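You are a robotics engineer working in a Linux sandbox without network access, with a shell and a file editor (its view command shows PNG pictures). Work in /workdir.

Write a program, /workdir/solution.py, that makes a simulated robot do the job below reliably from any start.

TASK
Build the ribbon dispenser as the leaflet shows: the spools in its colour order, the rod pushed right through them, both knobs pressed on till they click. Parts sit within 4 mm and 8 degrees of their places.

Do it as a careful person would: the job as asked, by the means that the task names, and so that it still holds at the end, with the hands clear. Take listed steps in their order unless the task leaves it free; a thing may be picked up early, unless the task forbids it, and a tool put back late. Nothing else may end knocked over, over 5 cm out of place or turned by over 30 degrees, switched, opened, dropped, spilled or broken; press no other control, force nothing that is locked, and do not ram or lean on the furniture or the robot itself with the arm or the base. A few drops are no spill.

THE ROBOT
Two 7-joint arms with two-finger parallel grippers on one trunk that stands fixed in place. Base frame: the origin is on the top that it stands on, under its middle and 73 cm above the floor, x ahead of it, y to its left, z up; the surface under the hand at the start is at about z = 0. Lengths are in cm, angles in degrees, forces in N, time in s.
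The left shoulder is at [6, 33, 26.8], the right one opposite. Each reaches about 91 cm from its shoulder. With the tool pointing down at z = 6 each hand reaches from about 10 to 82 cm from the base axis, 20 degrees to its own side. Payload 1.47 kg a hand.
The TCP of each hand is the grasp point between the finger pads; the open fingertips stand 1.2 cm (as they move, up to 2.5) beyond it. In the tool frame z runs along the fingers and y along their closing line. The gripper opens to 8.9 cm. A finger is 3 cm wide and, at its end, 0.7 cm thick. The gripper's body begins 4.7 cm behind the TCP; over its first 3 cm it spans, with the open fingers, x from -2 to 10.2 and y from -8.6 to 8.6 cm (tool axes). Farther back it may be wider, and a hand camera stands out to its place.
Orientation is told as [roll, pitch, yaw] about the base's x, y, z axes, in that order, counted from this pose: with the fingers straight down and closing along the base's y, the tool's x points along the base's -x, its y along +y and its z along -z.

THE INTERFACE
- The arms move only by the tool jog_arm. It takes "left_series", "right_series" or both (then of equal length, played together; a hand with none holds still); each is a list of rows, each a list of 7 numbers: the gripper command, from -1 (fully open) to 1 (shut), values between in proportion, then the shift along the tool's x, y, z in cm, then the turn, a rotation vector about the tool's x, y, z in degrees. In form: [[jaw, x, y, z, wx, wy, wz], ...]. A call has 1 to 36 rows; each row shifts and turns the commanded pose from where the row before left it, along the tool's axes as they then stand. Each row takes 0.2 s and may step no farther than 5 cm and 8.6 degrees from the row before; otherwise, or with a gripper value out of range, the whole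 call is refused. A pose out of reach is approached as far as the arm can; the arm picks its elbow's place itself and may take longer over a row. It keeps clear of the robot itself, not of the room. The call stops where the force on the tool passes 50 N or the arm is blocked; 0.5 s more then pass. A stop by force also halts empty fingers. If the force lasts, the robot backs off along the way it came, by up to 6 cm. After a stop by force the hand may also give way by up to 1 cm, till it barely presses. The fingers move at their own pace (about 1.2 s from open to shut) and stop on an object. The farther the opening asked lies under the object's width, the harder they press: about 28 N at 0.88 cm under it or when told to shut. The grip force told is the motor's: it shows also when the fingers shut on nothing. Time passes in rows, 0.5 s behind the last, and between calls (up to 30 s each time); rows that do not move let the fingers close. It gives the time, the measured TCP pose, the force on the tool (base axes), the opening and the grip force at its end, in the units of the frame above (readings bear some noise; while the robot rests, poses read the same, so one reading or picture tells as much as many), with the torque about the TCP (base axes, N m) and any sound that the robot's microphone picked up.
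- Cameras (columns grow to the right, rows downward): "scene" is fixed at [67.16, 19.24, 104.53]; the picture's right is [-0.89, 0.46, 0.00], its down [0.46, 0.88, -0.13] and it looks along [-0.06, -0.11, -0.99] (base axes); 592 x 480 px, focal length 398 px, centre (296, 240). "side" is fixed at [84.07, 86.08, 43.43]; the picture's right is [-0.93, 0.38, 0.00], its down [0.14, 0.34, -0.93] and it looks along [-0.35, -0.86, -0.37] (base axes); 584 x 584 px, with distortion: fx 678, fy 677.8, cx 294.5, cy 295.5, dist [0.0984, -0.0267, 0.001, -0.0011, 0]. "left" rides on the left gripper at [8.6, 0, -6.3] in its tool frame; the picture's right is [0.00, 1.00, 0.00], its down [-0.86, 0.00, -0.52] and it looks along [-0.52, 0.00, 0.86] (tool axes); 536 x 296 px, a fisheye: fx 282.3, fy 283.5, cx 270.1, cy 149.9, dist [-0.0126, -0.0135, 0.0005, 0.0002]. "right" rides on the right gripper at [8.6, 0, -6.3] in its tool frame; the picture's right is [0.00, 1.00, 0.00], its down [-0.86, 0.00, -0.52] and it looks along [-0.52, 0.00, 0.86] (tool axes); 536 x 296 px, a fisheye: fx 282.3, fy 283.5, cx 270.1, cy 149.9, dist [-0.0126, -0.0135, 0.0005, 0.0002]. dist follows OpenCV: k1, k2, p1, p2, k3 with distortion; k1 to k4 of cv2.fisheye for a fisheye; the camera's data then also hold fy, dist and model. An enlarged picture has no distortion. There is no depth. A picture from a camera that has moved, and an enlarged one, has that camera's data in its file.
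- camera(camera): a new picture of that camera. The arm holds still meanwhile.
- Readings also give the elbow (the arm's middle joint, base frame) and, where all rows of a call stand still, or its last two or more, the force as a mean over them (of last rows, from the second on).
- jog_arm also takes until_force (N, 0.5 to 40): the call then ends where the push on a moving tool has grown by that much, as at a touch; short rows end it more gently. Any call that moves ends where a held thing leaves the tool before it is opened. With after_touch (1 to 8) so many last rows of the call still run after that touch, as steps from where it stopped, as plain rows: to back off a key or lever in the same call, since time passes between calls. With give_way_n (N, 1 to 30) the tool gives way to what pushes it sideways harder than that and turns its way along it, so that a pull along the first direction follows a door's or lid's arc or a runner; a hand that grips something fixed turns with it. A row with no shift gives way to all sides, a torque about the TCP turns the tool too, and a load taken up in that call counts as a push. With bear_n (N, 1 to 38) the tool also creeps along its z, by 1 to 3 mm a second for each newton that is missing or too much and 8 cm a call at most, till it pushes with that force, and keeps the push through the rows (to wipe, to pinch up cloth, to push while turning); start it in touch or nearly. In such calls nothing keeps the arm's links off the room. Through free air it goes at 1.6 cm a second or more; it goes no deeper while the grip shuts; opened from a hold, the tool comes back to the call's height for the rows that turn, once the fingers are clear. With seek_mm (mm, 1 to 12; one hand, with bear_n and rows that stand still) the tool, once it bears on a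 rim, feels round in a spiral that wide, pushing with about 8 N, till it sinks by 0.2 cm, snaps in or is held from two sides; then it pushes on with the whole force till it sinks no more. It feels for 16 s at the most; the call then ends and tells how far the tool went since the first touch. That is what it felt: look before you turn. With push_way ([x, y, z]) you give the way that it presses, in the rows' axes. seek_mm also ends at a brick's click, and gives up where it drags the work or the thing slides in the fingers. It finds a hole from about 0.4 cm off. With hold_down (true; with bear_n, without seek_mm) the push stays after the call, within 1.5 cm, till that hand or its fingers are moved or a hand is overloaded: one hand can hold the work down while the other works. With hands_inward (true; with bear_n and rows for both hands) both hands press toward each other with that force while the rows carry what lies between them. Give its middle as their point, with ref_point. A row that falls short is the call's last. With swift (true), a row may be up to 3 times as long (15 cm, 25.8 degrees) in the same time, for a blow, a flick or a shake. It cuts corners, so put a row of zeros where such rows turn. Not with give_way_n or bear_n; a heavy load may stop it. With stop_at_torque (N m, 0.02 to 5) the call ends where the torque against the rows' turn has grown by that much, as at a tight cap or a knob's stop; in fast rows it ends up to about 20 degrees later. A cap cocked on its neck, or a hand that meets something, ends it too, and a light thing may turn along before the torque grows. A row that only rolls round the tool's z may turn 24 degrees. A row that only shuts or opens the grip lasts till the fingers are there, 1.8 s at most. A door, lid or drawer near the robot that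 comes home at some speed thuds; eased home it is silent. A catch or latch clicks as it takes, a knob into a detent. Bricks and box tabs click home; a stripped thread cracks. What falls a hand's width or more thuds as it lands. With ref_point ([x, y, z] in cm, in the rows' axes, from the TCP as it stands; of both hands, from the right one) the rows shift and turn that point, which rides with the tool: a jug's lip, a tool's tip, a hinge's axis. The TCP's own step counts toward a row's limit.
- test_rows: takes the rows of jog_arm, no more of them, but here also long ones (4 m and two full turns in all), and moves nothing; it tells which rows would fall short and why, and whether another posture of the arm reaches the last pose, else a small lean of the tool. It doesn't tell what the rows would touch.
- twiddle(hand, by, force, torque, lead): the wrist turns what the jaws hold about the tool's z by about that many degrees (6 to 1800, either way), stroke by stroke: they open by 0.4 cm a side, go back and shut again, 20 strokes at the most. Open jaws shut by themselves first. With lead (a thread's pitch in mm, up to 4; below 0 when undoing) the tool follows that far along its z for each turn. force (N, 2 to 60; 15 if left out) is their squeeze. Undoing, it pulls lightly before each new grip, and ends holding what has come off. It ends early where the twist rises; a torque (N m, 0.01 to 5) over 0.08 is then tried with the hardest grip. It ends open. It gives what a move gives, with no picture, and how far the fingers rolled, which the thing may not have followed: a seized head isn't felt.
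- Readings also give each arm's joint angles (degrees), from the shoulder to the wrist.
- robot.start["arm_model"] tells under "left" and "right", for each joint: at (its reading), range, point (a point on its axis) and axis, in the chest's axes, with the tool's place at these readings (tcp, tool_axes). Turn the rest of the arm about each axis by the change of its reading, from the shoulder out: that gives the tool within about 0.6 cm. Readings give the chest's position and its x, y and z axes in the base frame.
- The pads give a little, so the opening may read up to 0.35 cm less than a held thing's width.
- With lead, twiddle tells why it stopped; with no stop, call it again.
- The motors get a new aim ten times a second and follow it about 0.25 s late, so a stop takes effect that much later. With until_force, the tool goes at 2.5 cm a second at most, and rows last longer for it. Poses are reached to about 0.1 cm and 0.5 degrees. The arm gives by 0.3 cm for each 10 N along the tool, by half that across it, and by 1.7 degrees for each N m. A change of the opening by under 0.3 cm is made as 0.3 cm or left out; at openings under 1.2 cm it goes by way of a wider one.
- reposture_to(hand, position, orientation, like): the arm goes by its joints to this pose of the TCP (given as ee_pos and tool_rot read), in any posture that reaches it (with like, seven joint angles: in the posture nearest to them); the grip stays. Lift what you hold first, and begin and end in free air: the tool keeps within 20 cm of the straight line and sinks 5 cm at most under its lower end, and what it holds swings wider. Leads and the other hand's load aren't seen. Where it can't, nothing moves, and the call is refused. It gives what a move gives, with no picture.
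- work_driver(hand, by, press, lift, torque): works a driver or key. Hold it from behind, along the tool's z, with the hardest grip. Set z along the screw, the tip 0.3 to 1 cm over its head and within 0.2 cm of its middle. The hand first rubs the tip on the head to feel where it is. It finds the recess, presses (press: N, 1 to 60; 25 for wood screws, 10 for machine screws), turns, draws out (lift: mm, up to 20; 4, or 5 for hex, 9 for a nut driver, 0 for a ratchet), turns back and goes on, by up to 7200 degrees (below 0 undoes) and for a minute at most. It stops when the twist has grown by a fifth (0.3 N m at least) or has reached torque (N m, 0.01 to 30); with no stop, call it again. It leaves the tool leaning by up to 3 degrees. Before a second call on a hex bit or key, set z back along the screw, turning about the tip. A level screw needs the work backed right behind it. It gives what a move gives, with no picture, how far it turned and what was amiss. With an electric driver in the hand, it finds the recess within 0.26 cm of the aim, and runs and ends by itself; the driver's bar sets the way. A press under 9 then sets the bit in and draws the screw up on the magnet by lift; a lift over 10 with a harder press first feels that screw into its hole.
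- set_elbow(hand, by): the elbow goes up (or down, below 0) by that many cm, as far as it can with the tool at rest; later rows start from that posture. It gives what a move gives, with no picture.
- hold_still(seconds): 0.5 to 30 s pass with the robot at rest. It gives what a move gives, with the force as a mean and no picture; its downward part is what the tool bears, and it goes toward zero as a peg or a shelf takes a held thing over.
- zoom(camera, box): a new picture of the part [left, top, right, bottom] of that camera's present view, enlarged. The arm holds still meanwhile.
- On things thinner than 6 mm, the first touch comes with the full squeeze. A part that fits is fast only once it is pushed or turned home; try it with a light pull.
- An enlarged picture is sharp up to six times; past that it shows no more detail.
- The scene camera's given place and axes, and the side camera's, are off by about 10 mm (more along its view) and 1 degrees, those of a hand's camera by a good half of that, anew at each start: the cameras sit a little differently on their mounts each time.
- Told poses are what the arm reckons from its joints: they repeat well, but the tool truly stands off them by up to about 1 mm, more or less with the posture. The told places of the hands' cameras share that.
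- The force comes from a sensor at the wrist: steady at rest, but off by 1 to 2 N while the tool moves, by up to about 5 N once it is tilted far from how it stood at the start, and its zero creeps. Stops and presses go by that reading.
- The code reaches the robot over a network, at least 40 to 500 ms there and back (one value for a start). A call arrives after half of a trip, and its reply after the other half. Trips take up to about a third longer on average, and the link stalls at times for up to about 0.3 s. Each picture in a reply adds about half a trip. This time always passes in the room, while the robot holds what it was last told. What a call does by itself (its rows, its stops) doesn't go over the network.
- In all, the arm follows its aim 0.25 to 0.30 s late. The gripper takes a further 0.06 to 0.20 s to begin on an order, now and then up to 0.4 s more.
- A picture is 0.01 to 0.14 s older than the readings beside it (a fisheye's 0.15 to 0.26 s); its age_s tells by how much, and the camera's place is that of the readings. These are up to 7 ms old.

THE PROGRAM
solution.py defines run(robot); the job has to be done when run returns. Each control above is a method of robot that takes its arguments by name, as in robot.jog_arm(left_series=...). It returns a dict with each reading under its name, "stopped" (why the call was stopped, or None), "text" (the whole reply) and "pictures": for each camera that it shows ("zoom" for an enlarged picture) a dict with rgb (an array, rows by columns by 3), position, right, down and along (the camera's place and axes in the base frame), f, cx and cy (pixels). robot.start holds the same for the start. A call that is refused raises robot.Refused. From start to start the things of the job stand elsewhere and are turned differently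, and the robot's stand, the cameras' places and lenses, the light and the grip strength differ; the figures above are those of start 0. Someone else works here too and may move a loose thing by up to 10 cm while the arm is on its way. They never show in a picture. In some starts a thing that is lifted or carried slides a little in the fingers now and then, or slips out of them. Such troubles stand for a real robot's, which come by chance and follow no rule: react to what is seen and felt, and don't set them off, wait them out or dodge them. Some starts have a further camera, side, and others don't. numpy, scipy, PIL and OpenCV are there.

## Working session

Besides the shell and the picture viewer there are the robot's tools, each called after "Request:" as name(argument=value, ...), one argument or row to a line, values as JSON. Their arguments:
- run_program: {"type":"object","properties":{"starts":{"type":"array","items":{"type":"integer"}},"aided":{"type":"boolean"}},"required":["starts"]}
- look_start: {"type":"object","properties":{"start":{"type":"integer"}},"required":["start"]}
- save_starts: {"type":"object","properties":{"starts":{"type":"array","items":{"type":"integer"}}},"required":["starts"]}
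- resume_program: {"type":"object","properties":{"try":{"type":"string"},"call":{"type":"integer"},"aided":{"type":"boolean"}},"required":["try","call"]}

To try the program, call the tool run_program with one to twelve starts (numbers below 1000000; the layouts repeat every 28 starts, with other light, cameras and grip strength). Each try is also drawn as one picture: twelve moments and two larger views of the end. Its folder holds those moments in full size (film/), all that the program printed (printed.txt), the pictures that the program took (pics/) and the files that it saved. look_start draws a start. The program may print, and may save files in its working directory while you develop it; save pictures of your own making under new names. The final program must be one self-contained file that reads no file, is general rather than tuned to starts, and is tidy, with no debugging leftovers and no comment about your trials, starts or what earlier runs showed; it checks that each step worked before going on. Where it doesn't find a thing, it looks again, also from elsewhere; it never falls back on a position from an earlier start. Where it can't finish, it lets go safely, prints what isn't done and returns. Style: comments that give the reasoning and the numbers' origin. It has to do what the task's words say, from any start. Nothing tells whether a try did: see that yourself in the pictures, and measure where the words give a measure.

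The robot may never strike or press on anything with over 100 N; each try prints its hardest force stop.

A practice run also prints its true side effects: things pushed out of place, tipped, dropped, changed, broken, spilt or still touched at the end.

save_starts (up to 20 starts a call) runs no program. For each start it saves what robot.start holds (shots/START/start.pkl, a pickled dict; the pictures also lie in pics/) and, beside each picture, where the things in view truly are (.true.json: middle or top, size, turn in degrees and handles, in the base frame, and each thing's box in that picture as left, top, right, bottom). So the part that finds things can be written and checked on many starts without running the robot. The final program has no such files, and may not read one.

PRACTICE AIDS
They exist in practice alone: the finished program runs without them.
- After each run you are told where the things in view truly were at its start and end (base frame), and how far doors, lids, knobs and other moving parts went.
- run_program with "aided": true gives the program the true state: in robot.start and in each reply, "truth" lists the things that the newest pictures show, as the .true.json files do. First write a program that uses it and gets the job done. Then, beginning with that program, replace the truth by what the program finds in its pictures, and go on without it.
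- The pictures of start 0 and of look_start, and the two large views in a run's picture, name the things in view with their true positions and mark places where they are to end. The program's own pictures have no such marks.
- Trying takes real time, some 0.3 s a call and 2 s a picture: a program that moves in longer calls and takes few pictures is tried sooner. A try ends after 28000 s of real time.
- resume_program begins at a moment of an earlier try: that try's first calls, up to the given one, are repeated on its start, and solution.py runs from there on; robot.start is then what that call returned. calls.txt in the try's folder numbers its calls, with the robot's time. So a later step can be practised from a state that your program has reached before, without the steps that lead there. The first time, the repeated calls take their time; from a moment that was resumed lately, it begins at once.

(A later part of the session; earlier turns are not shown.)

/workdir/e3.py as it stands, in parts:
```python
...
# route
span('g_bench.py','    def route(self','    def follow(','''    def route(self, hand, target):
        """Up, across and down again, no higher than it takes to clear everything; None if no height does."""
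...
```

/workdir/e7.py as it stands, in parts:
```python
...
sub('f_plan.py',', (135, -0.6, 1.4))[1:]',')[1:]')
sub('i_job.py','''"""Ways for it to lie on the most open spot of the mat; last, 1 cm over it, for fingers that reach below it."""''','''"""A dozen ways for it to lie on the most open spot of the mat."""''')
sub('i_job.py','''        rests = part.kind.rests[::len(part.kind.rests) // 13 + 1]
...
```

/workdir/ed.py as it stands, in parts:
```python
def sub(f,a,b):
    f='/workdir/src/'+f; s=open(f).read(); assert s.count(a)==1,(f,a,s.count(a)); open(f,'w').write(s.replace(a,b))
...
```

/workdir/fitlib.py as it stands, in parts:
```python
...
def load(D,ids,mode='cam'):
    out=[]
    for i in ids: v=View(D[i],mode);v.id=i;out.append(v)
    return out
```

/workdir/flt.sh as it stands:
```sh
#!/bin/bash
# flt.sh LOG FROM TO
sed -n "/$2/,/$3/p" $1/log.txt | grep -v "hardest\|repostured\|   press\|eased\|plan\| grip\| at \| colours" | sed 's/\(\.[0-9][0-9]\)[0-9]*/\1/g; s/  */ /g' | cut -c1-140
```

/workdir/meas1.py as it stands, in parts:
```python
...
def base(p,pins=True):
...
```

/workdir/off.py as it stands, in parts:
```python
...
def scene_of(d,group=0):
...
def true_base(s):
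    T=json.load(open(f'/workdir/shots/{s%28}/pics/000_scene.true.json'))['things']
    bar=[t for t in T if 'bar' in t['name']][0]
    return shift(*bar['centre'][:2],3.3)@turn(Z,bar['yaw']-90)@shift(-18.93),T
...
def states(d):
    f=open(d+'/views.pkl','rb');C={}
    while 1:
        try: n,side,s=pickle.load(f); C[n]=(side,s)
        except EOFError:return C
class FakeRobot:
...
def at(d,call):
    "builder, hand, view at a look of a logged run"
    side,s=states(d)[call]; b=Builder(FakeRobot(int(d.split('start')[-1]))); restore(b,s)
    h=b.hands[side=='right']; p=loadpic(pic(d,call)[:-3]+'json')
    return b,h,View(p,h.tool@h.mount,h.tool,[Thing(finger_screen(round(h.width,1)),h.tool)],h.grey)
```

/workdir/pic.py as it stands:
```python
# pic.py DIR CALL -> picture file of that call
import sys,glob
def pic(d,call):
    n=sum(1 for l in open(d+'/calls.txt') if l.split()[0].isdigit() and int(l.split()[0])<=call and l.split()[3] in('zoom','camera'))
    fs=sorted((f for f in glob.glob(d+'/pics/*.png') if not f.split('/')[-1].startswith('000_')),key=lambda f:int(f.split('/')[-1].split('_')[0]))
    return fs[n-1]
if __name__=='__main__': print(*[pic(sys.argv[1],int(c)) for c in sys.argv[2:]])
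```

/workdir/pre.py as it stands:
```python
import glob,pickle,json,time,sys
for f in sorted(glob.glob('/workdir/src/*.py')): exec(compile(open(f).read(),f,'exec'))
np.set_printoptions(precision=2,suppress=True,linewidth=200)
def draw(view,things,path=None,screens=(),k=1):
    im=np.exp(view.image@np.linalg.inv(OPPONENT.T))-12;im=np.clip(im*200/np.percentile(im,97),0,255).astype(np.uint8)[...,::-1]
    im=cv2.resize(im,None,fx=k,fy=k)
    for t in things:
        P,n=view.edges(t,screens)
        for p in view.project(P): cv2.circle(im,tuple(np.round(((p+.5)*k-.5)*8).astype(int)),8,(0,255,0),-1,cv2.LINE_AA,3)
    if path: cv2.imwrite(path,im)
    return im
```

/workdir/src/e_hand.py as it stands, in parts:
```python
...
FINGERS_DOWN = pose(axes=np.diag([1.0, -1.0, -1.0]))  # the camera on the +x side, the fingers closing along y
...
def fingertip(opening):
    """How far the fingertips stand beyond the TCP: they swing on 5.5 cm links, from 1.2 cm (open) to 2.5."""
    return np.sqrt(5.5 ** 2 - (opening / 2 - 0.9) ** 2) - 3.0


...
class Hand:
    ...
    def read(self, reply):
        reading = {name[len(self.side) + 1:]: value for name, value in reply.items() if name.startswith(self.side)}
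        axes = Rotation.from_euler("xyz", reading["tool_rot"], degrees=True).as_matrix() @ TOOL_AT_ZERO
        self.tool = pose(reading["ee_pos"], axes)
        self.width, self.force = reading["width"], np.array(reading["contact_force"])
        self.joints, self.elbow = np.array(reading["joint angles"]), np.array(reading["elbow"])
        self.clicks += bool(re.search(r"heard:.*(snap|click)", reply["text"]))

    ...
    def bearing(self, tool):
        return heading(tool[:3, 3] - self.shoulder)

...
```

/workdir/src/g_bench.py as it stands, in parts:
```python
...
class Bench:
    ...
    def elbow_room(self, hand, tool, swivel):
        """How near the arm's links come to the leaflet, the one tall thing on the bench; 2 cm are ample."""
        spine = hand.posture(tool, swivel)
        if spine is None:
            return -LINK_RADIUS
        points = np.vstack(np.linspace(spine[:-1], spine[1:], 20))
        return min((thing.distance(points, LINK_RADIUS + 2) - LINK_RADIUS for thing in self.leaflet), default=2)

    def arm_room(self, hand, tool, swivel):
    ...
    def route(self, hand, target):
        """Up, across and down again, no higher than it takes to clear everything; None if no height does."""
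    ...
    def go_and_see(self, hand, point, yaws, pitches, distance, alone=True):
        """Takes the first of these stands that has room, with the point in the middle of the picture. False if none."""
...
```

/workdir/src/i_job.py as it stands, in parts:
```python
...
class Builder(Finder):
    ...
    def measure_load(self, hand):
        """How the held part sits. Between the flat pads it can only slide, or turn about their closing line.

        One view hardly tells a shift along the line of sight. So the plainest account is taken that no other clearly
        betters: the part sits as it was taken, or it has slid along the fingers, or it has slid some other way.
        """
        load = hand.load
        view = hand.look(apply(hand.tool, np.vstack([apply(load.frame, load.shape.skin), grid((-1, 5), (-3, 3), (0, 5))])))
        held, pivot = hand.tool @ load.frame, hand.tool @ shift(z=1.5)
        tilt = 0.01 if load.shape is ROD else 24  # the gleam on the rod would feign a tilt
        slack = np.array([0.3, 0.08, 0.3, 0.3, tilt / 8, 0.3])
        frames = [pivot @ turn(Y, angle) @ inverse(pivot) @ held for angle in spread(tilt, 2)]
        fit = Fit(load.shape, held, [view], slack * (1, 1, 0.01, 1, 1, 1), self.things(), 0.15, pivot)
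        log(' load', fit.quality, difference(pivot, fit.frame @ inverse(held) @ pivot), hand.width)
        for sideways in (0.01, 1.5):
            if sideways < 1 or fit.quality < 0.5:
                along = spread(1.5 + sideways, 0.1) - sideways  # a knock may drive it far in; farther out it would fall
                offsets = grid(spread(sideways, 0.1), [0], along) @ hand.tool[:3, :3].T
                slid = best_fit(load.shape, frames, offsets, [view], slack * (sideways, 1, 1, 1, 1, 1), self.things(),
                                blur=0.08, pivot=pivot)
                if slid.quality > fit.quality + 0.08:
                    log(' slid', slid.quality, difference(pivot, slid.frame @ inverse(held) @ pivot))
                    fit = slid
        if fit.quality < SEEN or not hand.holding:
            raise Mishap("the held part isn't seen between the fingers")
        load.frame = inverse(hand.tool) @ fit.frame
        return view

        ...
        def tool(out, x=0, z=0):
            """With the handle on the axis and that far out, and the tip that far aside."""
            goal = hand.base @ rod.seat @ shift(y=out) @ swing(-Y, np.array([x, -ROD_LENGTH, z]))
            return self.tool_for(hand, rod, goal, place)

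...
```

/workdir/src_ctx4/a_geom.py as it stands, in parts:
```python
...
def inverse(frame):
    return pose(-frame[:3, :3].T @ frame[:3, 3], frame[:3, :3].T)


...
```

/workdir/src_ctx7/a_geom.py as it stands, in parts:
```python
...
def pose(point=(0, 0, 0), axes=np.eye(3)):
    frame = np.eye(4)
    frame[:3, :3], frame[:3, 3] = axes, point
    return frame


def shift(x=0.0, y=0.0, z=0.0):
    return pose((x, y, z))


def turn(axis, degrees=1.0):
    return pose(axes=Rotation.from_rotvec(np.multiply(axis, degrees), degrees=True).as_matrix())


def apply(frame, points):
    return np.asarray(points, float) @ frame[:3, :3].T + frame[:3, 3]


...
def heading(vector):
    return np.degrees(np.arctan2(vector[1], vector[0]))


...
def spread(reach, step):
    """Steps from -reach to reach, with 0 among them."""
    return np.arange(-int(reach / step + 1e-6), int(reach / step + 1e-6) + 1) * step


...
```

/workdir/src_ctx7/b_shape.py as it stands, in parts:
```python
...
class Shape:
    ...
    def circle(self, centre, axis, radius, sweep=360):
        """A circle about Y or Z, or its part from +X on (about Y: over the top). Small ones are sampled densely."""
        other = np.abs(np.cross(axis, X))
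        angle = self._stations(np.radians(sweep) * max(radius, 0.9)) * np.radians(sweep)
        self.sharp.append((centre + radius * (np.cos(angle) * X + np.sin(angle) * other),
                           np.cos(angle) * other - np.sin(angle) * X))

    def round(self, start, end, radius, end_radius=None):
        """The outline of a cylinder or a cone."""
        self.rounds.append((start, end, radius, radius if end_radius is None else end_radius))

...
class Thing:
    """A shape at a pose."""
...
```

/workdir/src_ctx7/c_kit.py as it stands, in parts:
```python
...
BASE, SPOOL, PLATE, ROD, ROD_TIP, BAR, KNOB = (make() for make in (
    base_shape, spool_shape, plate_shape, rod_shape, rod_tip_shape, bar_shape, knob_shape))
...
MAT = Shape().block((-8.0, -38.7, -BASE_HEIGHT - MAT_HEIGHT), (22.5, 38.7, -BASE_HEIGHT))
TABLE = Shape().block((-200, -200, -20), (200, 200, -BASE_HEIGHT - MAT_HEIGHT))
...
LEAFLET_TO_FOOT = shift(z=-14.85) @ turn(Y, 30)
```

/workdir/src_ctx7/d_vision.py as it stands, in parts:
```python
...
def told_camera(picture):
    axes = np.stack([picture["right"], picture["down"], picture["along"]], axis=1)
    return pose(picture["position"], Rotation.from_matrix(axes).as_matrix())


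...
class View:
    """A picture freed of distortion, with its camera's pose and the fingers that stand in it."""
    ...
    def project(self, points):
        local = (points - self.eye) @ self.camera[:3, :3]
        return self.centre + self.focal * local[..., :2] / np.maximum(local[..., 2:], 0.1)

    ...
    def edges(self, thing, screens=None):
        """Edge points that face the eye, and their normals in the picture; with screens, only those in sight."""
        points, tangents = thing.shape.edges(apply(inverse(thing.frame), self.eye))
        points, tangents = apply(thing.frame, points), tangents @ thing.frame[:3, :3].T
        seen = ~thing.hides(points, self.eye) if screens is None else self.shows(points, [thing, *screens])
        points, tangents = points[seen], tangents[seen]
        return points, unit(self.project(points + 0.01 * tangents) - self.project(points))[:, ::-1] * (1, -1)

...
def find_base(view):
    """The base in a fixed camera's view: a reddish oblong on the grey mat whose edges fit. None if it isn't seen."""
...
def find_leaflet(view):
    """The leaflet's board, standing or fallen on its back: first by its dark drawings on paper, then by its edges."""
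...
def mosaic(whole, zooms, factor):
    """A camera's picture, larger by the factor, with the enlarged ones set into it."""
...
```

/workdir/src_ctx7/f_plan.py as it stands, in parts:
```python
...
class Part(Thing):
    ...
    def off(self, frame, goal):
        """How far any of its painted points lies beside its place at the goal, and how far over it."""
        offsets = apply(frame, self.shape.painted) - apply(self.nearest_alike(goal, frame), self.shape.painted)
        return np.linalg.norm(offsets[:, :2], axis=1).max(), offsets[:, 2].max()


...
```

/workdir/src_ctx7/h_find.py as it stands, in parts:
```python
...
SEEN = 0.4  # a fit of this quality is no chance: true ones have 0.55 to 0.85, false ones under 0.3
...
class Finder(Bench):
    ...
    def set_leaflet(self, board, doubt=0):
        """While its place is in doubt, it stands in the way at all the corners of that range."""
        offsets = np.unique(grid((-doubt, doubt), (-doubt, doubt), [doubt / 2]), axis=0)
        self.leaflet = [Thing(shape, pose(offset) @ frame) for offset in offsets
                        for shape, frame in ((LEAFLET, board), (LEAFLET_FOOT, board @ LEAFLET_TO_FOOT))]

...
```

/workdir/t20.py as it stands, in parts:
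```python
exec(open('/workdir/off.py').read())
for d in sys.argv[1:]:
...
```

```bash
cd /workdir; grep -c leant runs/031*/log.txt; grep -h leant runs/031*/log.txt | cut -c1-150; grep END runs/031*/log.txt; cat runs/031_start1045/log.txt | cut -c1-200; ./flt.sh runs/031_start1055 "== rod" "== first knob" | head -90
```

```text
runs/031_start1038/log.txt:0
runs/031_start1040/log.txt:0
runs/031_start1045/log.txt:0
runs/031_start1049/log.txt:0
runs/031_start1054/log.txt:0
runs/031_start1055/log.txt:0
runs/031_start1078/log.txt:0
runs/031_start1079/log.txt:0
runs/031_start1080/log.txt:0
runs/031_start1151/log.txt:0
runs/031_start1038/log.txt:END 622 1000.5 [1, 1]
runs/031_start1040/log.txt:END 883 1356.0 [1, 1]
runs/031_start1045/log.txt:END 28 18.0 [0, 0]
runs/031_start1049/log.txt:END 912 1516.3 [1, 1]
runs/031_start1054/log.txt:END 710 1249.2 [1, 1]
runs/031_start1055/log.txt:END 979 1318.4 [1, 1]
runs/031_start1078/log.txt:END 708 1332.0 [1, 1]
runs/031_start1079/log.txt:END 665 1206.4 [0, 2]
runs/031_start1080/log.txt:END 720 1059.5 [1, 1]
runs/031_start1151/log.txt:END 719 1177.4 [0, 2]
calib left [0.0, 0.0, -0.0, 0.0, 0.0, 0.0, 41.537, -0.499, 1.333] 3.38 []
calib left [0.0, 0.0, -0.0, 0.0, 0.0, 0.0, 41.537, -0.498, 1.331] 3.39 []
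END 28 18.0 [0, 0]
== rod 0 call 487 t 719.6
 off rod 12.87 -1.69
measure rod 0.79 [53.95 10.66 3.15] [-0.01 0.02 -0. 0. 0. 0.14]
 load 0.71 [-0.05 -0.02 0. -0. 0. 0.04] 1.77
 tip 0.77 [-0.02 -0.02 -0.03] 0.65 [-0.11 -0.03 -0.12]
 push False [[0.03, 20.86, 0.03], [0.12, -7.04, 0.06]] [-0.6 -0.1 -0.4]
 load 0.71 [-0. -0. -0. 0. 0. -0.08] 1.77
 push False [[-0.02, 12.56, 0.01], [-0.14, -15.34, 0.0]] [-0.5 0. -0.7]
 load 0.72 [ 0.01 0. 0. 0. 0. -0.07] 1.77
 push False [[-0.0, 4.49, 0.12], [0.16, -23.41, 0.26]] [-0.4 -0.3 -0.3]
 load 0.64 [ 0. -0. 0. -0. 0. -0.02] 1.77
 push False [[-0.01, 0.69, 0.02], [-0.08, -27.21, 0.11]] [-0.7 0. -0.5]
 push end [[0.02, -0.19, -0.03], [0.04, -28.09, -0.09]] [-0.4 3.8 0.5]
 off rod 0.23 0.01
 base 0.76 608 [ 0.01 -0.07 0.12] 0.76 [ 0.01 -0.08 0.1 ]
 inspect rod 0.77 110 ((0.26), (0.21))
== guide bar 0 call 563 t 840.6
 off guide bar 13.75 -2.49
measure guide bar 0.95 [59.96 -1.94 1.64] [-0.08 0.11 -0. 0.13 0. -0.11]
 load 0.39 [-0. -0.01 -0. 0. -0.52 0.2 ] 1.6
 slid 0.53 [ 0.9 -0.01 -0.06 -0. -0.89 0.18]
 base 0.76 201 [-0.03 -0. 0. ] 0.77 [-0.03 -0. 0. ]
 hover [ 0.03 0.03 0.01 -0.11 -0.01 -0.27]
 down True 1.9 [ 0.08 0.05 -1.89 -0.21 -0.01 -0.37] [-0.1 -0.5 -0.7]
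 load 0.38 [-0. -0.01 -0. 0. 2.16 -0.08] 1.6
 slid 0.46 [ 0.14 0.02 -0.25 0. 2.35 -0.05]
 pressed 1.8
 load 0.46 [-0. 0. 0. -0. 0.19 -0.05] 1.6
 base 0.77 203 [ 0. 0. -0.] 0.77 [ 0. 0. -0.]
 hover [-0.05 -0.01 0. 0.08 -0.16 -0.16]
 down True 1.83 [-0.04 0.07 -1.79 -0.02 0.34 -0.26] [-0.4 -0.7 -0.5]
 load 0.46 [-0.05 -0. 0. -0. 1.97 -0.1 ] 1.6
 pressed 1.69
 load 0.45 [-0. 0. -0. 0. 0.32 -0.01] 1.6
 base 0.76 186 [ 0.01 -0.01 -0. ] 0.76 [ 0.01 -0.01 -0. ]
 hover [-0.02 -0.01 -0.05 0.11 0.03 0.34]
 down True 1.79 [-0.11 0.01 -1.77 0.11 0.13 0.34] [-0.4 -1. 0. ]
 load 0.42 [ 0.03 -0. 0. -0. 1.69 -0.09] 1.6
 pressed 1.61
 load 0.42 [-0. 0. -0. 0. 0.48 0.02] 1.6
 base 0.75 193 [ 0.01 0.02 -0. ] 0.75 [ 0.01 0.03 -0. ]
 hover [ 0.04 -0.01 0.03 0.08 0.09 -0.13]
 down True 1.74 [-0.1 -0.02 -1.71 0.27 -0.11 -0.23] [ 0.2 0.5 -1. ]
 load 0.41 [-0.03 -0.01 0. -0.01 1.82 -0.11] 1.6
 pressed 1.59
 load 0.43 [-0.02 0. 0. 0.01 0.8 0.07] 1.6
 slid 0.53 [ 1.08 -0.02 -0.07 0.06 2.74 0.4 ]
 base 0.73 176 [-0. -0.02 -0. ] 0.73 [-0. -0.03 -0. ]
 hover [-0.02 0.02 -0.17 0.1 -0.34 0.03]
 down True 1.87 [-0.28 -0.01 -1.71 0.08 -0.74 -0.06] [-0.1 1.2 0. ]
 load 0.26 [ 0.01 0.03 0. -0. 0.42 -0.02] 1.6
 slid 0.64 [0. 0.01 0. 0.02 6.33 0.08]
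 pressed 1.86
 load 0.66 [ 0.05 -0.01 0. 0.01 -0.12 0.02] 1.6
 base 0.58 164 [ 0.01 -0. -0. ] 0.72 [ 0.01 -0.6 -0. ]
 hover [ 0.03 0.03 0.02 -0.13 -0.14 0.23]
 down True 1.81 [-0.45 0.07 -1.72 -0.06 0.26 0.14] [-0.3 -0.7 -0.2]
 load 0.56 [-0.05 0.01 -0. -0.02 0.45 -0.09] 1.6
 pressed 1.9
 load 0.57 [-0.01 0. -0. -0. 0.04 -0.01] 1.6
 base 0.55 226 [0.04 0. 0. ] 0.65 [ 0.04 -0.22 0. ]
 hover [ 0.01 -0.01 0.03 0.05 -0.25 -0.18]
 down True 1.83 [-0.49 0.06 -1.73 -0.02 0.25 -0.08] [-0.5 -0.9 -0.6]
 load 0.57 [ 0. -0.01 -0. -0.01 0.38 -0.02] 1.6
 pressed 1.89
 load 0.56 [-0.01 -0. -0. 0. 0.04 0.01] 1.6
 base 0.72 179 [-0.05 0. -0. ] 0.72 [-0.05 0.04 -0. ]
 hover [ 0.02 0.01 0.02 -0.23 0.17 -0.1 ]
 down True 1.84 [-0.44 0.01 -1.75 -0.23 0.27 -0.1 ] [-0.3 -1.4 0.6]
 load 0.57 [-0.01 0. -0. 0.01 0.28 0.02] 1.6
 pressed 1.87
 load 0.55 [-0.03 0.01 -0. 0. 0.09 -0.01] 1.6
 base 0.48 170 [ 0.03 -0.02 -0. ] 0.47 [ 0.03 -0.12 0. ]
 hover [-0.01 -0.02 0.06 0.2 -0.06 -0.01]
 down True 1.79 [-0.52 0.04 -1.69 0.07 0.24 -0.11] [-0.3 -1. 0.2]
 load 0.57 [-0.03 -0. 0. 0. 0.49 0. ] 1.6
 pressed 1.91
 load 0.56 [-0.01 0. -0. -0. 0.02 -0.01] 1.6
 base 0.41 130 [-0.01 0.01 -0. ] 0.42 [-0.01 0.02 -0. ]
 hover [ 0.01 -0.02 0.03 0.03 -0.14 0.07]
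 down True 1.8 [-0.49 0.08 -1.7 -0.07 0.26 0.07] [-0.1 -0.6 -0.3]
 load 0.45 [-0.11 -0. -0. -0.02 0.09 -0.05] 1.6
 slid 0.73 [ 0.92 -0.01 -0.41 -0. -0.11 -0.02]
 pressed 1.93
 load 0.69 [ 0. 0. -0. -0.01 0.01 -0.03] 1.6
 base 0.52 182 [ 0.01 0.02 -0. ] 0.54 [ 0.01 0.2 -0. ]
 hover [-0.01 0.03 -0. -0.25 -0.14 0.12]
 down True 1.87 [-0.57 0.05 -1.77 -0.25 -0.04 0.12] [-0.1 -0.4 -0.1]
 load 0.79 [-0. -0. -0. 0.04 0.12 0.09] 1.6
 pressed 1.9
```

```bash
cd /workdir; python3 - <<'P'
from ed import *
sub('g_bench.py','''        points = np.vstack(np.linspace(spine[:-1], spine[1:], 20))
''','''        points = np.vstack(np.linspace(spine[:-1], spine[1:], 20))
        points = points[np.linalg.norm(points - hand.shoulder, axis=1) > 9]
''')
sub('g_bench.py','"""How near the arm\'s links come to the leaflet, the one tall thing on the bench; 2 cm are ample."""','"""How near the arm beyond its root comes to the leaflet, the one tall thing on the bench; 2 cm are ample."""')
P
cat src/d_vision.py; python3 - <<'P'
exec(open('/workdir/off.py').read())
d='runs/031_start1055'; S=states(d)
ns=[n for n in S if n>563 and S[n][1]['hands'][S[n][0]=='right']['load']][:3]; print(ns)
ims=[]
for n in (ns[0],ns[2]):
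    b,h,v=at(d,n); im=cv2.imread(pic(d,n)); im=cv2.resize(im,None,fx=1.5,fy=1.5)
    P,_=v.edges(Thing(BAR,h.tool@h.load.frame),[])
    for p in v.project(P): cv2.circle(im,tuple(np.round((p+.5)*1.5).astype(int)),1,(0,255,0),-1)
    ims.append(im)
cv2.imwrite('v.png',np.hstack(ims))
P
```

```text
# --------------------------------------------------------------------------------------------------
# Vision: shapes are matched to the edges in pictures
# --------------------------------------------------------------------------------------------------

# Brightness and two hue axes, from logarithms of R, G and B: so shade and exposure change only the first.
OPPONENT = np.array([[1, 1, 1], [3, -3, 0], [1.5, 1.5, -3]], np.float32) / 3

# Brightness and hue (red - green, yellow - blue) of the ribbons against the grey mat, as means over many kinds of light.
RIBBONS = {"red": (-0.1, 1.06, 0.29), "orange": (0.1, 0.52, 0.79), "yellow": (0.2, 0.12, 1.11),
           "green": (-0.1, -0.56, 0.09), "teal": (0.0, -0.96, -0.54), "blue": (0.0, -0.35, -0.81),
           "purple": (0.0, 0.38, -0.52), "pink": (0.5, 0.41, -0.06), "white": (0.7, -0.03, -0.06),
           "black": (-0.5, -0.02, -0.1)}
# Hues, and how far light and gloss may carry them.
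PAINTS = {**{name: (colour[1:], 0.45) for name, colour in RIBBONS.items()},
          "walnut": ((0.22, 0.22), 0.24), "beech": ((0.26, 0.5), 0.37), "red": ((0.95, 0.3), 0.55)}


def name_ribbons(colours, names):
    """Pairs colours and names so that they agree best overall, as {index: name}; shade makes brightness count less."""
    misfit = np.linalg.norm((np.reshape(colours, (-1, 1, 3)) - [RIBBONS[name] for name in names]) * (0.3, 1, 1), axis=2)
    return {i: names[j] for i, j in zip(*linear_sum_assignment(misfit ** 2)) if misfit[i, j] < 0.5}


def told_camera(picture):
    axes = np.stack([picture["right"], picture["down"], picture["along"]], axis=1)
    return pose(picture["position"], Rotation.from_matrix(axes).as_matrix())


def lens_pixels(picture, local):
    """Where points in the camera's axes fall in its picture, through its lens."""
    lens = np.array([[picture["f"], 0, picture["cx"]], [0, picture.get("fy", picture["f"]), picture["cy"]], [0, 0, 1]])
    project = cv2.fisheye.projectPoints if picture.get("model") == "fisheye" else cv2.projectPoints
    distortion = np.array(picture.get("dist", np.zeros(5)), float)
    return project(np.array(local, float).reshape(-1, 1, 3), np.zeros(3), np.zeros(3), lens, distortion)[0][:, 0]


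def sample(image, pixels):
    """The image's values at a 2-D array of pixels; zero outside."""
    pixels = pixels.astype(np.float32)
    return np.concatenate([cv2.remap(image, pixels[row:row + 30000], None, cv2.INTER_LINEAR)
                           for row in range(0, len(pixels), 30000)])  # remap takes under 32767 rows


class View:
    """A picture freed of distortion, with its camera's pose and the fingers that stand in it."""

    def __init__(self, picture, camera, tool=None, fingers=(), grey=(0, 0)):
        self.camera, self.tool, self.fingers, self.grey = camera, tool, list(fingers), grey
        self.focal, self.centre = picture["f"], np.array([picture["cx"], picture["cy"]]) - 0.5
        image = np.log(picture["rgb"].astype(np.float32) + 12) @ OPPONENT.T  # 12 keeps the grain of dark parts down
        self.valid = np.ones(image.shape[:2], np.float32)
        if picture.get("model"):
            rows, columns = (int(1.35 * size) for size in image.shape[:2])  # room for the unbent corners
            self.centre = np.array([columns, rows]) / 2
            rays = grid(np.arange(columns) - self.centre[0], np.arange(rows) - self.centre[1], [self.focal])
            source = lens_pixels(picture, rays).reshape(columns, rows, 2).transpose(1, 0, 2) - 0.5
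            image, self.valid = sample(image, source), sample(self.valid, source)
        self.valid = cv2.erode(self.valid, np.ones((9, 9)), borderType=cv2.BORDER_CONSTANT, borderValue=0)
        self.image = cv2.GaussianBlur(image, (0, 0), 0.8)
        self.heeded, self._fields = self.valid, {}
        self.earlier = None  # a view from the same place; with it, only what has changed since is searched

    @property
    def eye(self):
        return self.camera[:3, 3]

    def project(self, points):
        local = (points - self.eye) @ self.camera[:3, :3]
        return self.centre + self.focal * local[..., :2] / np.maximum(local[..., 2:], 0.1)

    def scale(self, points):
        """Pixels to the cm at these points."""
        return self.focal / max(np.median((np.atleast_2d(points) - self.eye) @ self.camera[:3, 2]), 3)

    def shows(self, points, screens=()):
        seen = sample(self.valid, self.project(points)[None])[0] > 0.99
        for screen in [*screens, *self.fingers]:
            if seen.any():
                seen[seen] = ~screen.hides(points[seen], self.eye)
        return seen

    def edges(self, thing, screens=None):
        """Edge points that face the eye, and their normals in the picture; with screens, only those in sight."""
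        points, tangents = thing.shape.edges(apply(inverse(thing.frame), self.eye))
        points, tangents = apply(thing.frame, points), tangents @ thing.frame[:3, :3].T
        seen = ~thing.hides(points, self.eye) if screens is None else self.shows(points, [thing, *screens])
        points, tangents = points[seen], tangents[seen]
        return points, unit(self.project(points + 0.01 * tangents) - self.project(points))[:, ::-1] * (1, -1)

    def discount(self, things):
        """From now on, the edges that these known things account for speak for nothing else."""
        self.heeded, self._fields = self.valid.copy(), {}
        if self.earlier:
            change = cv2.GaussianBlur(self.image - self.earlier.image, (0, 0), 2)
            changed = np.linalg.norm(change - np.median(change, axis=(0, 1)), axis=2) > 0.1  # grain makes up to 0.05
            self.heeded *= cv2.dilate(changed.astype(np.float32), np.ones((25, 25)))
        for thing in things:
            for point, normal in zip(*self.edges(thing, things)):
                pixel, scale = self.project(point), self.scale(point)
                ends = np.round([pixel + side * scale * normal[::-1] * (1, -1) for side in (-0.4, 0.4)]).astype(int)
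                cv2.line(self.heeded, *ends.tolist(), 0, int(0.35 * scale + 1))

    def field(self, blur):
        """Each pixel's edge direction as a doubled angle, near length 1 on any clear edge, smeared by blur pixels."""
        blur = round(2 ** (round(2 * np.log2(max(blur, 0.5))) / 2), 2)
        if blur not in self._fields:
            smooth = max(0.3, 0.4 * blur)
            image = cv2.GaussianBlur(self.image, (0, 0), smooth)
            dx, dy = (cv2.Sobel(image, cv2.CV_32F, *order, scale=1 / 8) for order in ((1, 0), (0, 1)))
            xx, yy, xy = (dx * dx).sum(2), (dy * dy).sum(2), (dx * dy).sum(2)
            faint = 0.04 / np.hypot(1.6, smooth)  # the slope of a step of a tenth in brightness
            field = np.dstack([xx - yy, 2 * xy]) * (self.heeded / (xx + yy + np.float32(faint ** 2)))[..., None]
            self._fields[blur] = cv2.GaussianBlur(field, (0, 0), 0.7 * blur)
        return self._fields[blur]

    def agreement(self, pixels, normals, blur):
        """For each row of pixels: 1 where all lie on edges with these normals, about 0 on a blank or in clutter."""
        doubled = np.c_[normals[:, 0] ** 2 - normals[:, 1] ** 2, 2 * normals[:, 0] * normals[:, 1]]
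        return sample(self.field(blur), pixels).reshape(len(pixels), -1) @ doubled.ravel() / len(normals)

    def nearest_edges(self, pixels, normals, reach):
        """The edge nearest to each pixel along its normal, to a fraction of a pixel, and its weight."""
        steps = spread(np.ceil(reach) + 1.5, 0.5)
        line = pixels[:, None] + steps[:, None] * normals[:, None]
        sideways = normals[:, None, ::-1] * (1, -1)
        profile = np.mean([sample(self.image, line + offset * sideways) for offset in (-2, -0.7, 0.7, 2)], axis=0)
        slope, steps = np.linalg.norm(profile[:, 2:] - profile[:, :-2], axis=2), steps[2:-2]
        before, here, after = slope[:, :-2], slope[:, 1:-1], slope[:, 2:]
        peak = (here >= before) & (here > after) & (here > 0.015) & (sample(self.valid, line[:, 2:-2]) > 0.99)
        best = np.argmax(peak * np.minimum(here, 0.1) * np.exp(-2 * (steps / reach) ** 2), axis=1)
        before, here, after, peak = (values[np.arange(len(best)), best] for values in (before, here, after, peak))
        offset = peak * (steps[best] + 0.25 * (before - after) / np.minimum(before - 2 * here + after, -1e-9))
        return pixels + offset[:, None] * normals, peak * np.minimum(here / 0.07, 1)

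    def colour(self, points, screens=()):
        """The median brightness and hue at those of the points that are in sight."""
        points = points[self.shows(points, screens)]
        if not len(points):
            return None
        return np.median(sample(self.image, self.project(points)[None])[0], axis=0) - (0, *self.grey)

    def painted(self, pixels, paint):
        """For each row of pixels, the share that has the paint's hue."""
        hue, slack = PAINTS[paint]
        return (np.linalg.norm(sample(self.image, pixels)[..., 1:] - self.grey - hue, axis=2) < slack).mean(1)


def scan(shape, frames, offsets, views, blur, screens=None, paint=None, peaks=1):
    """Tries each pose at each offset; gives each pose's best as (score, pose), the best first. blur is in cm.

    With a paint, only places that have it in the first view count. Without screens, nothing counts as out of sight.
    """
    found, first = [], views[0]
    for frame in frames:
        thing, tried = Thing(shape, frame), offsets
        if paint:
            spots = apply(frame, shape.painted)
            spots = spots[~thing.hides(spots, first.eye) if screens is None else first.shows(spots, [thing, *screens])]
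            if len(spots) > 2:
                tried = offsets[first.painted(first.project(some_of(spots, 9) + offsets[:, None]), paint) > 0.55]
        if not len(tried):
            continue
        scores = np.zeros(len(tried))
        for view in views:
            points, normals = (some_of(values, 40 + len(values) // 6) for values in view.edges(thing, screens))
            if len(points) >= 20:
                pixels = view.project(points + tried[:, None])
                scores += view.agreement(pixels, normals, blur * view.scale(points)) / len(views)
        for _ in range(peaks):
            best = tried[scores.argmax()]
            found.append((scores.max(), shift(*best) @ frame))
            scores[np.linalg.norm(tried - best, axis=1) < 6 * blur] = -1
    return sorted((entry for entry in found if entry[0] > 0), key=lambda entry: -entry[0])


class Fit(Thing):
    """A shape drawn on to the edges in some views, from a guess up to reach cm off.

    slack tells how far the guess may be off along and about the axes of pivot (the guess's own if none): it holds
    what the pictures don't tell. quality is the share of the edges in sight that the pictures bear out.
    """

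    def __init__(self, shape, guess, views, slack, screens=(), reach=0.25, pivot=None):
        super().__init__(shape, guess)
        self.quality, self.count, self.matches = 0.0, 0, []
        pivot = guess if pivot is None else pivot
        step, stiffness = np.zeros(6), np.diag(1 / np.square(slack))
        for distance in np.r_[np.geomspace(reach, 0.05, 6), 0.05]:
            self.matches = [match for view in views if (match := self._match(view, screens, distance))]
            if not self.matches:
                return
            here = pivot @ nudge(step)
            slopes, misses, weights, reaches = (np.concatenate(column) for column in zip(
                *[self._linearise(match, here) for match in self.matches]))
            change = np.zeros(6)
            for share in (0.6, 0.4, 0.3, 0.3):  # of the reach: farther misses are other edges, and fade out
                trust = weights / (1 + ((misses + slopes @ change) / (share * reaches)) ** 2) ** 2 / reaches ** 2
                change = -np.linalg.solve(slopes.T @ (slopes * trust[:, None]) + stiffness,
                                          slopes.T @ (trust * misses) + stiffness @ step)
            step = difference(pivot, here @ nudge(change))
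            self.frame = pivot @ nudge(step) @ inverse(pivot) @ guess
        self._grade(views, screens)

    def _match(self, view, screens, distance):
        points, normals = view.edges(self, screens)
        if len(points) < 12:
            return None
        reach = max(2.0, distance * view.scale(points))
        pixels, weights = view.nearest_edges(view.project(points), normals, reach)
        return view, apply(inverse(self.frame), points), pixels, normals, weights, reach

    def _linearise(self, match, pivot):
        view, local, pixels, normals, weights, reach = match
        points = apply(self.frame, local)
        misses = [((view.project(apply(pivot @ nudge(step) @ inverse(pivot), points)) - pixels) * normals).sum(1)
                  for step in np.vstack([np.zeros(6), 1e-4 * np.eye(6)])]
        return (np.array(misses[1:]) - misses[0]).T / 1e-4, misses[0], weights, np.full(len(weights), reach)

    def _grade(self, views, screens):
        total, self.count = 0.0, 0
        for view in views:
            points, normals = view.edges(self, screens)
            if len(points):
                total += len(points) * view.agreement(view.project(points)[None], normals, 0.02 * view.scale(points))[0]
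                self.count += len(points)
        self.quality = total / max(self.count, 40)  # a few points alone prove nothing


def best_fit(shape, frames, offsets, views, slack, screens=(), blur=0.12, tries=3, pivot=None, paint=None):
    """Scans round the poses and fits the most likely ones; of quality 0 where there is none."""
    likely = scan(shape, frames, offsets, views, blur, screens, paint, peaks=max(tries // len(frames), 1))
    fits = [Fit(shape, frame, views, slack, screens, 2 * blur, pivot) for _, frame in likely[:tries]]
    return max(fits, key=lambda fit: fit.quality, default=Fit(shape, frames[0], [], slack))


def find_base(view):
    """The base in a fixed camera's view: a reddish oblong on the grey mat whose edges fit. None if it isn't seen."""
    xs, ys, height = np.arange(10, 100), np.arange(-70, 71), MAT_HEIGHT + BASE_HEIGHT
    redness = sample(view.image[..., 1], view.project(grid(xs, ys, [height])).reshape(len(xs), len(ys), 2))
    redness = np.minimum(redness, 0.4)  # so that a bright red spool counts for no more than the wood
    patch, likely = grid(spread(19, 1), spread(19, 1), [0]), []
    for yaw in range(0, 180, 5):
        x, y, _ = np.abs(apply(turn(Z, -yaw), patch)).T
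        inside, around = (x < 4.5) & (y < 14), (x < 9) & (y < 18) & ((x > 6) | (y > 15.5))
        kernel = (inside / inside.sum() - around / around.sum()).reshape(39, 39).astype(np.float32)
        likely.append(cv2.filter2D(redness, -1, kernel))
    likely, fits = np.array(likely), []
    for _ in range(5):
        yaw, row, column = np.unravel_index(likely.argmax(), likely.shape)
        likely[:, max(row - 5, 0):row + 6, max(column - 5, 0):column + 6] = 0
        middle = shift(xs[row], ys[column], height) @ turn(Z, 5 * yaw)
        view.grey = mat_hue(view, middle @ shift(-1.4))
        frames = [middle @ turn(Z, side + spin) @ shift(-1.4) for side in (0, 180) for spin in spread(6, 2)]
        offsets = grid(spread(2.4, 0.3), spread(6, 0.3), [0]) @ middle[:3, :3].T
        fits.append(best_fit(BASE, frames, offsets, [view], (1, 1, 1, 0.1, 0.1, 3), blur=0.25, paint=BASE.paint))
    return max((fit for fit in fits if fit.quality > 0.25), key=lambda fit: fit.quality, default=None)


def mat_hue(view, base):
    """The hue that the mat round the base has in this view: the light's and the camera's colour cast."""
    colour = view.colour(apply(base, grid((-5.5, 8, 9, 10), range(-10, 11), [-BASE_HEIGHT])), [Thing(BASE, base)])
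    return view.grey if colour is None else colour[1:] + view.grey


def find_leaflet(view):
    """The leaflet's board, standing or fallen on its back: first by its dark drawings on paper, then by its edges."""
    brightness = cv2.GaussianBlur(view.image[..., 0], (0, 0), 0.6 * view.scale(np.array([30, 0, 10])))
    spots = np.vstack([LEAFLET_INK, LEAFLET_PAPER])
    pattern = np.r_[-np.ones(len(LEAFLET_INK)), np.ones(len(LEAFLET_PAPER))]
    places, likely = grid(np.arange(10, 75, 1.5), np.arange(-65, 66, 1.5), [0]), []
    for lie, yaw in itertools.product((shift(z=13.2) @ turn(Y, -30), shift(z=11) @ turn(Y, -134)), range(-90, 91, 5)):
        frame = turn(Z, yaw) @ lie
        pixels = view.project(apply(frame, spots) + places[:, None])
        values, seen = sample(brightness, pixels), sample(view.valid, pixels) > 0.99
        values = seen * (values - (seen * values).sum(1, keepdims=True) / (seen.sum(1, keepdims=True) + 1e-9))
        scores = values @ pattern / np.sqrt((values ** 2).sum(1) + 0.5)
        likely.append((scores.max(), shift(*places[scores.argmax()]) @ frame))
    fits = []
    for _, frame in sorted(likely, key=lambda entry: -entry[0])[:4]:
        frames = [pose(frame[:3, 3]) @ turn(Z, spin) @ pose(axes=frame[:3, :3]) for spin in spread(4, 2)]
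        fits.append(best_fit(LEAFLET, frames, grid(spread(2, 0.4), spread(2, 0.4), spread(1.5, 1.5)), [view],
                             (1, 1, 0.3, 0.7, 0.7, 3), blur=0.35, pivot=pose(frame[:3, 3]), tries=2))
    return max((fit for fit in fits if fit.quality > 0.35), key=lambda fit: fit.quality, default=None)


def mosaic(whole, zooms, factor):
    """A camera's picture, larger by the factor, with the enlarged ones set into it."""
    def lens(picture):
        return np.array([[picture["f"], 0, picture["cx"] - 0.5], [0, picture["f"], picture["cy"] - 0.5], [0, 0, 1]])

    large = {name: factor * whole[name] for name in ("f", "cx", "cy")}
    large["rgb"] = cv2.resize(whole["rgb"], None, fx=factor, fy=factor)
    for zoom in zooms:
        cv2.warpAffine(zoom["rgb"], (lens(large) @ np.linalg.inv(lens(zoom)))[:2], large["rgb"].shape[1::-1],
                       large["rgb"], borderMode=cv2.BORDER_TRANSPARENT)
    return large
[579, 581, 594]
```

View /workdir/v.png

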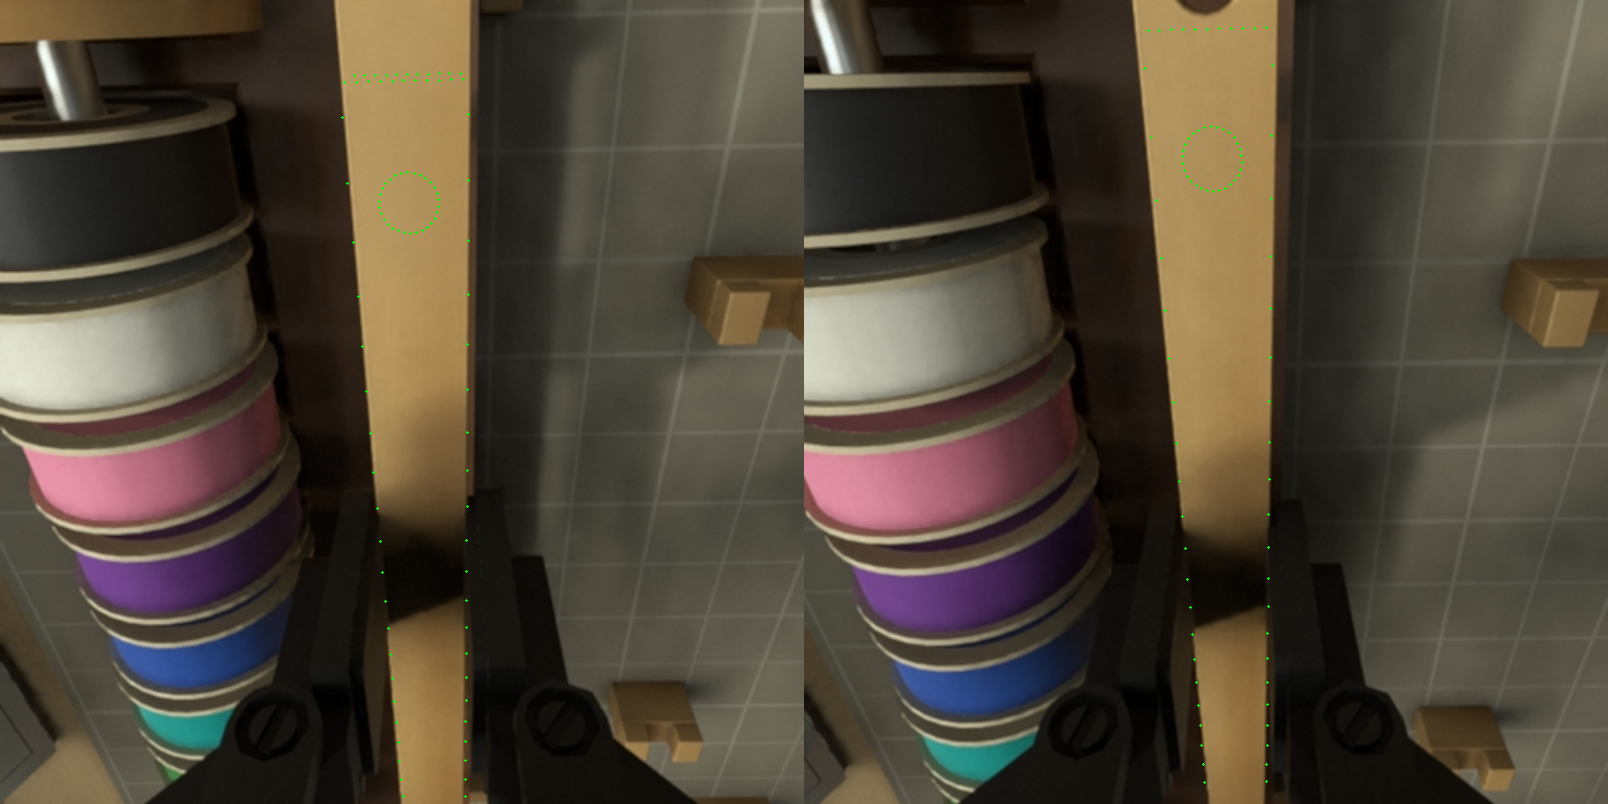

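```bash
cd /workdir; for d in runs/02[135]_* runs/031_*; do echo -n "${d: -4}: "; sed -n '/== guide bar/,/== first knob/p' $d/log.txt | grep "^ load\|^ slid" | awk '{printf "%s%s ", ($1=="slid"?"s":""), $2}' | cut -c1-330; echo; done | grep -v ": $"; echo; grep -h "^ slid" runs/02[35]_*/log.txt runs/031_*/log.txt | tr -d '[]' | awk '{ if ($3>0.3||$3<-0.3||$5>0.3||$5<-0.3) printf "q%s x%s z%s t%s; ", $2,$3,$5,$7}'
```

```text
1023: 0.95 

1030: 0.89 

1062: 0.91 

1008: 0.92 

1019: 0.93 0.9 

1021: 0.92 

1024: 0.92 

1026: 0.9 

1027: 0.92 

1074: 0.93 

1010: 0.9 

1014: 0.85 0.8 

1017: 0.92 

1050: 0.91 

1051: 0.92 

1052: 0.92 

1090: 0.91 

1102: 0.92 

1123: 0.84 

1038: 0.9 

1040: 0.92 

1049: 0.92 

1054: 0.91 

1055: 0.39 s0.53 0.38 s0.46 0.46 0.46 0.45 0.42 0.42 0.41 0.43 s0.53 0.26 s0.64 0.66 0.56 0.57 0.57 0.56 0.57 0.55 0.57 0.56 0.45 s0.73 0.69 0.79 0.76 0.76 0.77 0.73 0.74 0.76 

1078: 0.94 

1079: 0.92 

1080: 0.93 

1151: 0.93 


q0.82 x0.02 z-0.51 t-0.05; q0.86 x0.02 z-0.43 t0.68; q0.87 x0.01 z-0.4 t0.54; q0.76 x-0.02 z-0.72 t-0.21; q0.11 x-0. z1.31 t13.82; q0.26 x1.36 z1.54 t3.02; q0.13 x-0.02 z0.95 t6.71; q0.89 x-0.01 z-0.37 t-0.2; q0.9 x-0.02 z-0.6 t-0.13; q0.74 x0.04 z1.19 t-0.14; q0.73 x-0.02 z0.34 t0.78; q0.68 x-0. z0.61 t-0.16; q0.92 x-0.03 z-0.74 t0.29; q0.89 x-0.03 z-0.65 t0.15; q0.67 x-0.01 z0.32 t0.38; q0.53 x0.9 z-0.06 t-0.89; q0.53 x1.08 z-0.07 t2.74; q0.73 x0.92 z-0.41 t-0.11; 
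```

```bash
cd /workdir; python3 - <<'P'
from ed import *
sub('i_job.py','''        for sideways in (0.01, 1.5):
            if sideways < 1 or fit.quality < 0.5:
                along = spread(1.5 + sideways, 0.1) - sideways  # a knock may drive it far in; farther out it would fall
''','''        for sideways, inward in ((0.01, 0), (reach, 1.5)):
            if not inward or fit.quality < least + 0.1:
                along = spread(1.5 + inward, 0.1) - inward  # a knock may drive it far in; farther out it would fall
''')
sub('i_job.py','''        slack = np.array([0.3, 0.08, 0.3, 0.3, tilt / 8, 0.3])
''','''        reach, least = (4, 0.65) if load.shape is BAR else (1.5, SEEN)  # the bar's long edges fit anywhere along it
        slack = np.array([0.3, 0.08, 0.3, 0.3, tilt / 8, 0.3])
''')
sub('i_job.py','''        if fit.quality < SEEN or not hand.holding:''','''        if fit.quality < least or not hand.holding:''')
P
cat > t28.py <<'P'
# feasibility of calibration stands with a doubtful leaflet
exec(open('off.py').read())
L=pickle.load(open('leaflets.pkl','rb')); rng=np.random.default_rng(0)
for s in map(int,sys.argv[1:]):
    row=[]
    for off in ((0,0,0),(-1.5,1.5,0.5),(-1.5,-1.5,0.5)):
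        b=Builder(FakeRobot(s)); B,_=true_base(s); b.base.frame=B; b.ground=[Thing(MAT,B),Thing(TABLE,B)]
        b.set_leaflet(pose(off)@L[s],2.5); h=b.hands[0]; h.tool=shift(48,50,38)@FINGERS_DOWN
        def travel(hand,t,**k): hand.tool=t
        b.travel=travel; n=''
        for y, roll, pitch, distance in ((6, 0, -10, 27), (8, 0, 0, 19), (8, -80, 0, 19), (-6, -40, -20, 19),(-6, 70, 0, 19), (8, 60, 20, 19), (10, 110, 0, 21), (10, -30, -20, 21)):
            spot=apply(B,(1.5,y,0)); n+='x' if b.go_and_see(h, spot, [h.bearing(pose(spot)) + roll], [pitch], distance) else '.'
        spot=apply(B,(4,3,0)); h.opening=1.8; t=shift(z=2)@pose(spot + fingertip(1.8) * Z) @ turn(Z, heading(spot - h.shoulder)) @ FINGERS_DOWN
        row.append(n+('T' if b.route(h,t) else '-'))
    print(s,*row,flush=True)
P
(python3 t28.py 0 1 2 3 4 5 6 7 8 9 10 11 12 13 > a.txt &  python3 t28.py 14 15 16 17 18 19 20 21 22 23 24 25 26 27 > b.txt; wait); paste a.txt b.txt
```

```text
0 xxxxxxxxT xxxxxxxxT xxxxxxxxT	14 xxxxxxxxT xxxxxxxxT xxxxxxxxT
1 xxxxxxxxT xxxxxxxxT xxxxxxxxT	15 xxxxxxxxT xxxxxxxxT xxxxxxxxT
2 xxxxxxxxT xxxxxxxxT xxxxxxxxT	16 xxxxxxxxT xxxxxxxxT xxxxxxxxT
3 xxxx..xxT xxxx..xxT xxxx..xxT	17 xxx...xxT xxx...xxT xxx...xxT
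4 xxxxxxxxT xxxxxxxxT xxxxxxxxT	18 xxxxxxxxT xxxxxxxxT xxxxxxxxT
5 xxxxxxxxT xxxxxxxxT xxxxxxxxT	19 xxxxxxxxT xxxxxxxxT xxxxxxxxT
6 xxxxxxxxT xxxxxxxxT xxxxxxxxT	20 xxxxxxxxT xxxxxxxxT xxxxxxxxT
7 xxxxxxxxT xxxxxxxxT xxxxxxxxT	21 xxxxxxxxT xxxxxxxxT xxxxxxxxT
8 xxxxxxxxT xxxxxxxxT xxxxxxxxT	22 xxxxxxxxT xxxxxxxxT xxxxxxxxT
9 xxxxxxxxT xxxxxxxxT xxxxxxxxT	23 xxxxxxxxT xxxxxxxxT xxxxxxxxT
10 xxxx..xxT xxxx..xxT xxxx..xxT	24 xxxxxxxxT xxxxxxxxT xxxxxxxxT
11 xxxxxxxxT xxxxxxxxT xxxxxxxxT	25 xxxxxxxxT xxxxxxxxT xxxxxxxxT
12 xxxxxxxxT xxxxxxxxT xxxxxxxxT	26 xxxx..xxT xxxx..xxT xxxx..xxT
13 xxxxxxxxT xxxxxxxxT xxxxxxxxT	27 xxxxxxxxT xxxxxxxxT xxxxxxxxT
```

```bash
cd /workdir; python3 - <<'P'
exec(open('/workdir/off.py').read())
w,z=scene_of('runs/015_start17'); m=mosaic(w,z,3); v=View(m,told_camera(w)); B,_=true_base(17)
l=find_leaflet(v); bb=find_base(v)
F=inverse(bb.frame)@l.frame
print(l.quality,bb.quality); print('board corners in base axes',apply(F,[(0,-21,14.85),(0,21,14.85),(0,-21,-14.85),(0,21,-14.85)]).round(1)); print('foot',apply(F@LEAFLET_TO_FOOT,[(0,-21,0),(0,21,0),(-20,-21,0),(-20,21,0)]).round(1))
print('shoulders',apply(inverse(B),[(6,33,26.8),(6,-33,26.8)]).round(1))
c=v.project(apply(bb.frame,(0,-18,0))).astype(int)
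im=m['rgb'][max(c[1]-400,0):c[1]+400,max(c[0]-550,0):c[0]+550,::-1]; cv2.imwrite('v.png',im)
P
ls shots/17/pics shots/45/pics shots/73/pics shots/101/pics | grep side.png
```

```text
0.9183586251384154 0.6367450037992813
board corners in base axes [[-41.4 -29.   -3. ]
 [-12.9   1.9  -2.9]
 [-25.9 -43.4  17.8]
 [  2.6 -12.6  17.9]]
foot [[-25.9 -43.4  17.8]
 [  2.6 -12.6  17.9]
 [-22.1 -46.8  -1.6]
 [  6.4 -15.9  -1.4]]
shoulders [[  6.5  71.1  23.5]
 [-40.2  24.5  23.5]]
000_side.png
000_side.png
000_side.png
000_side.png
```

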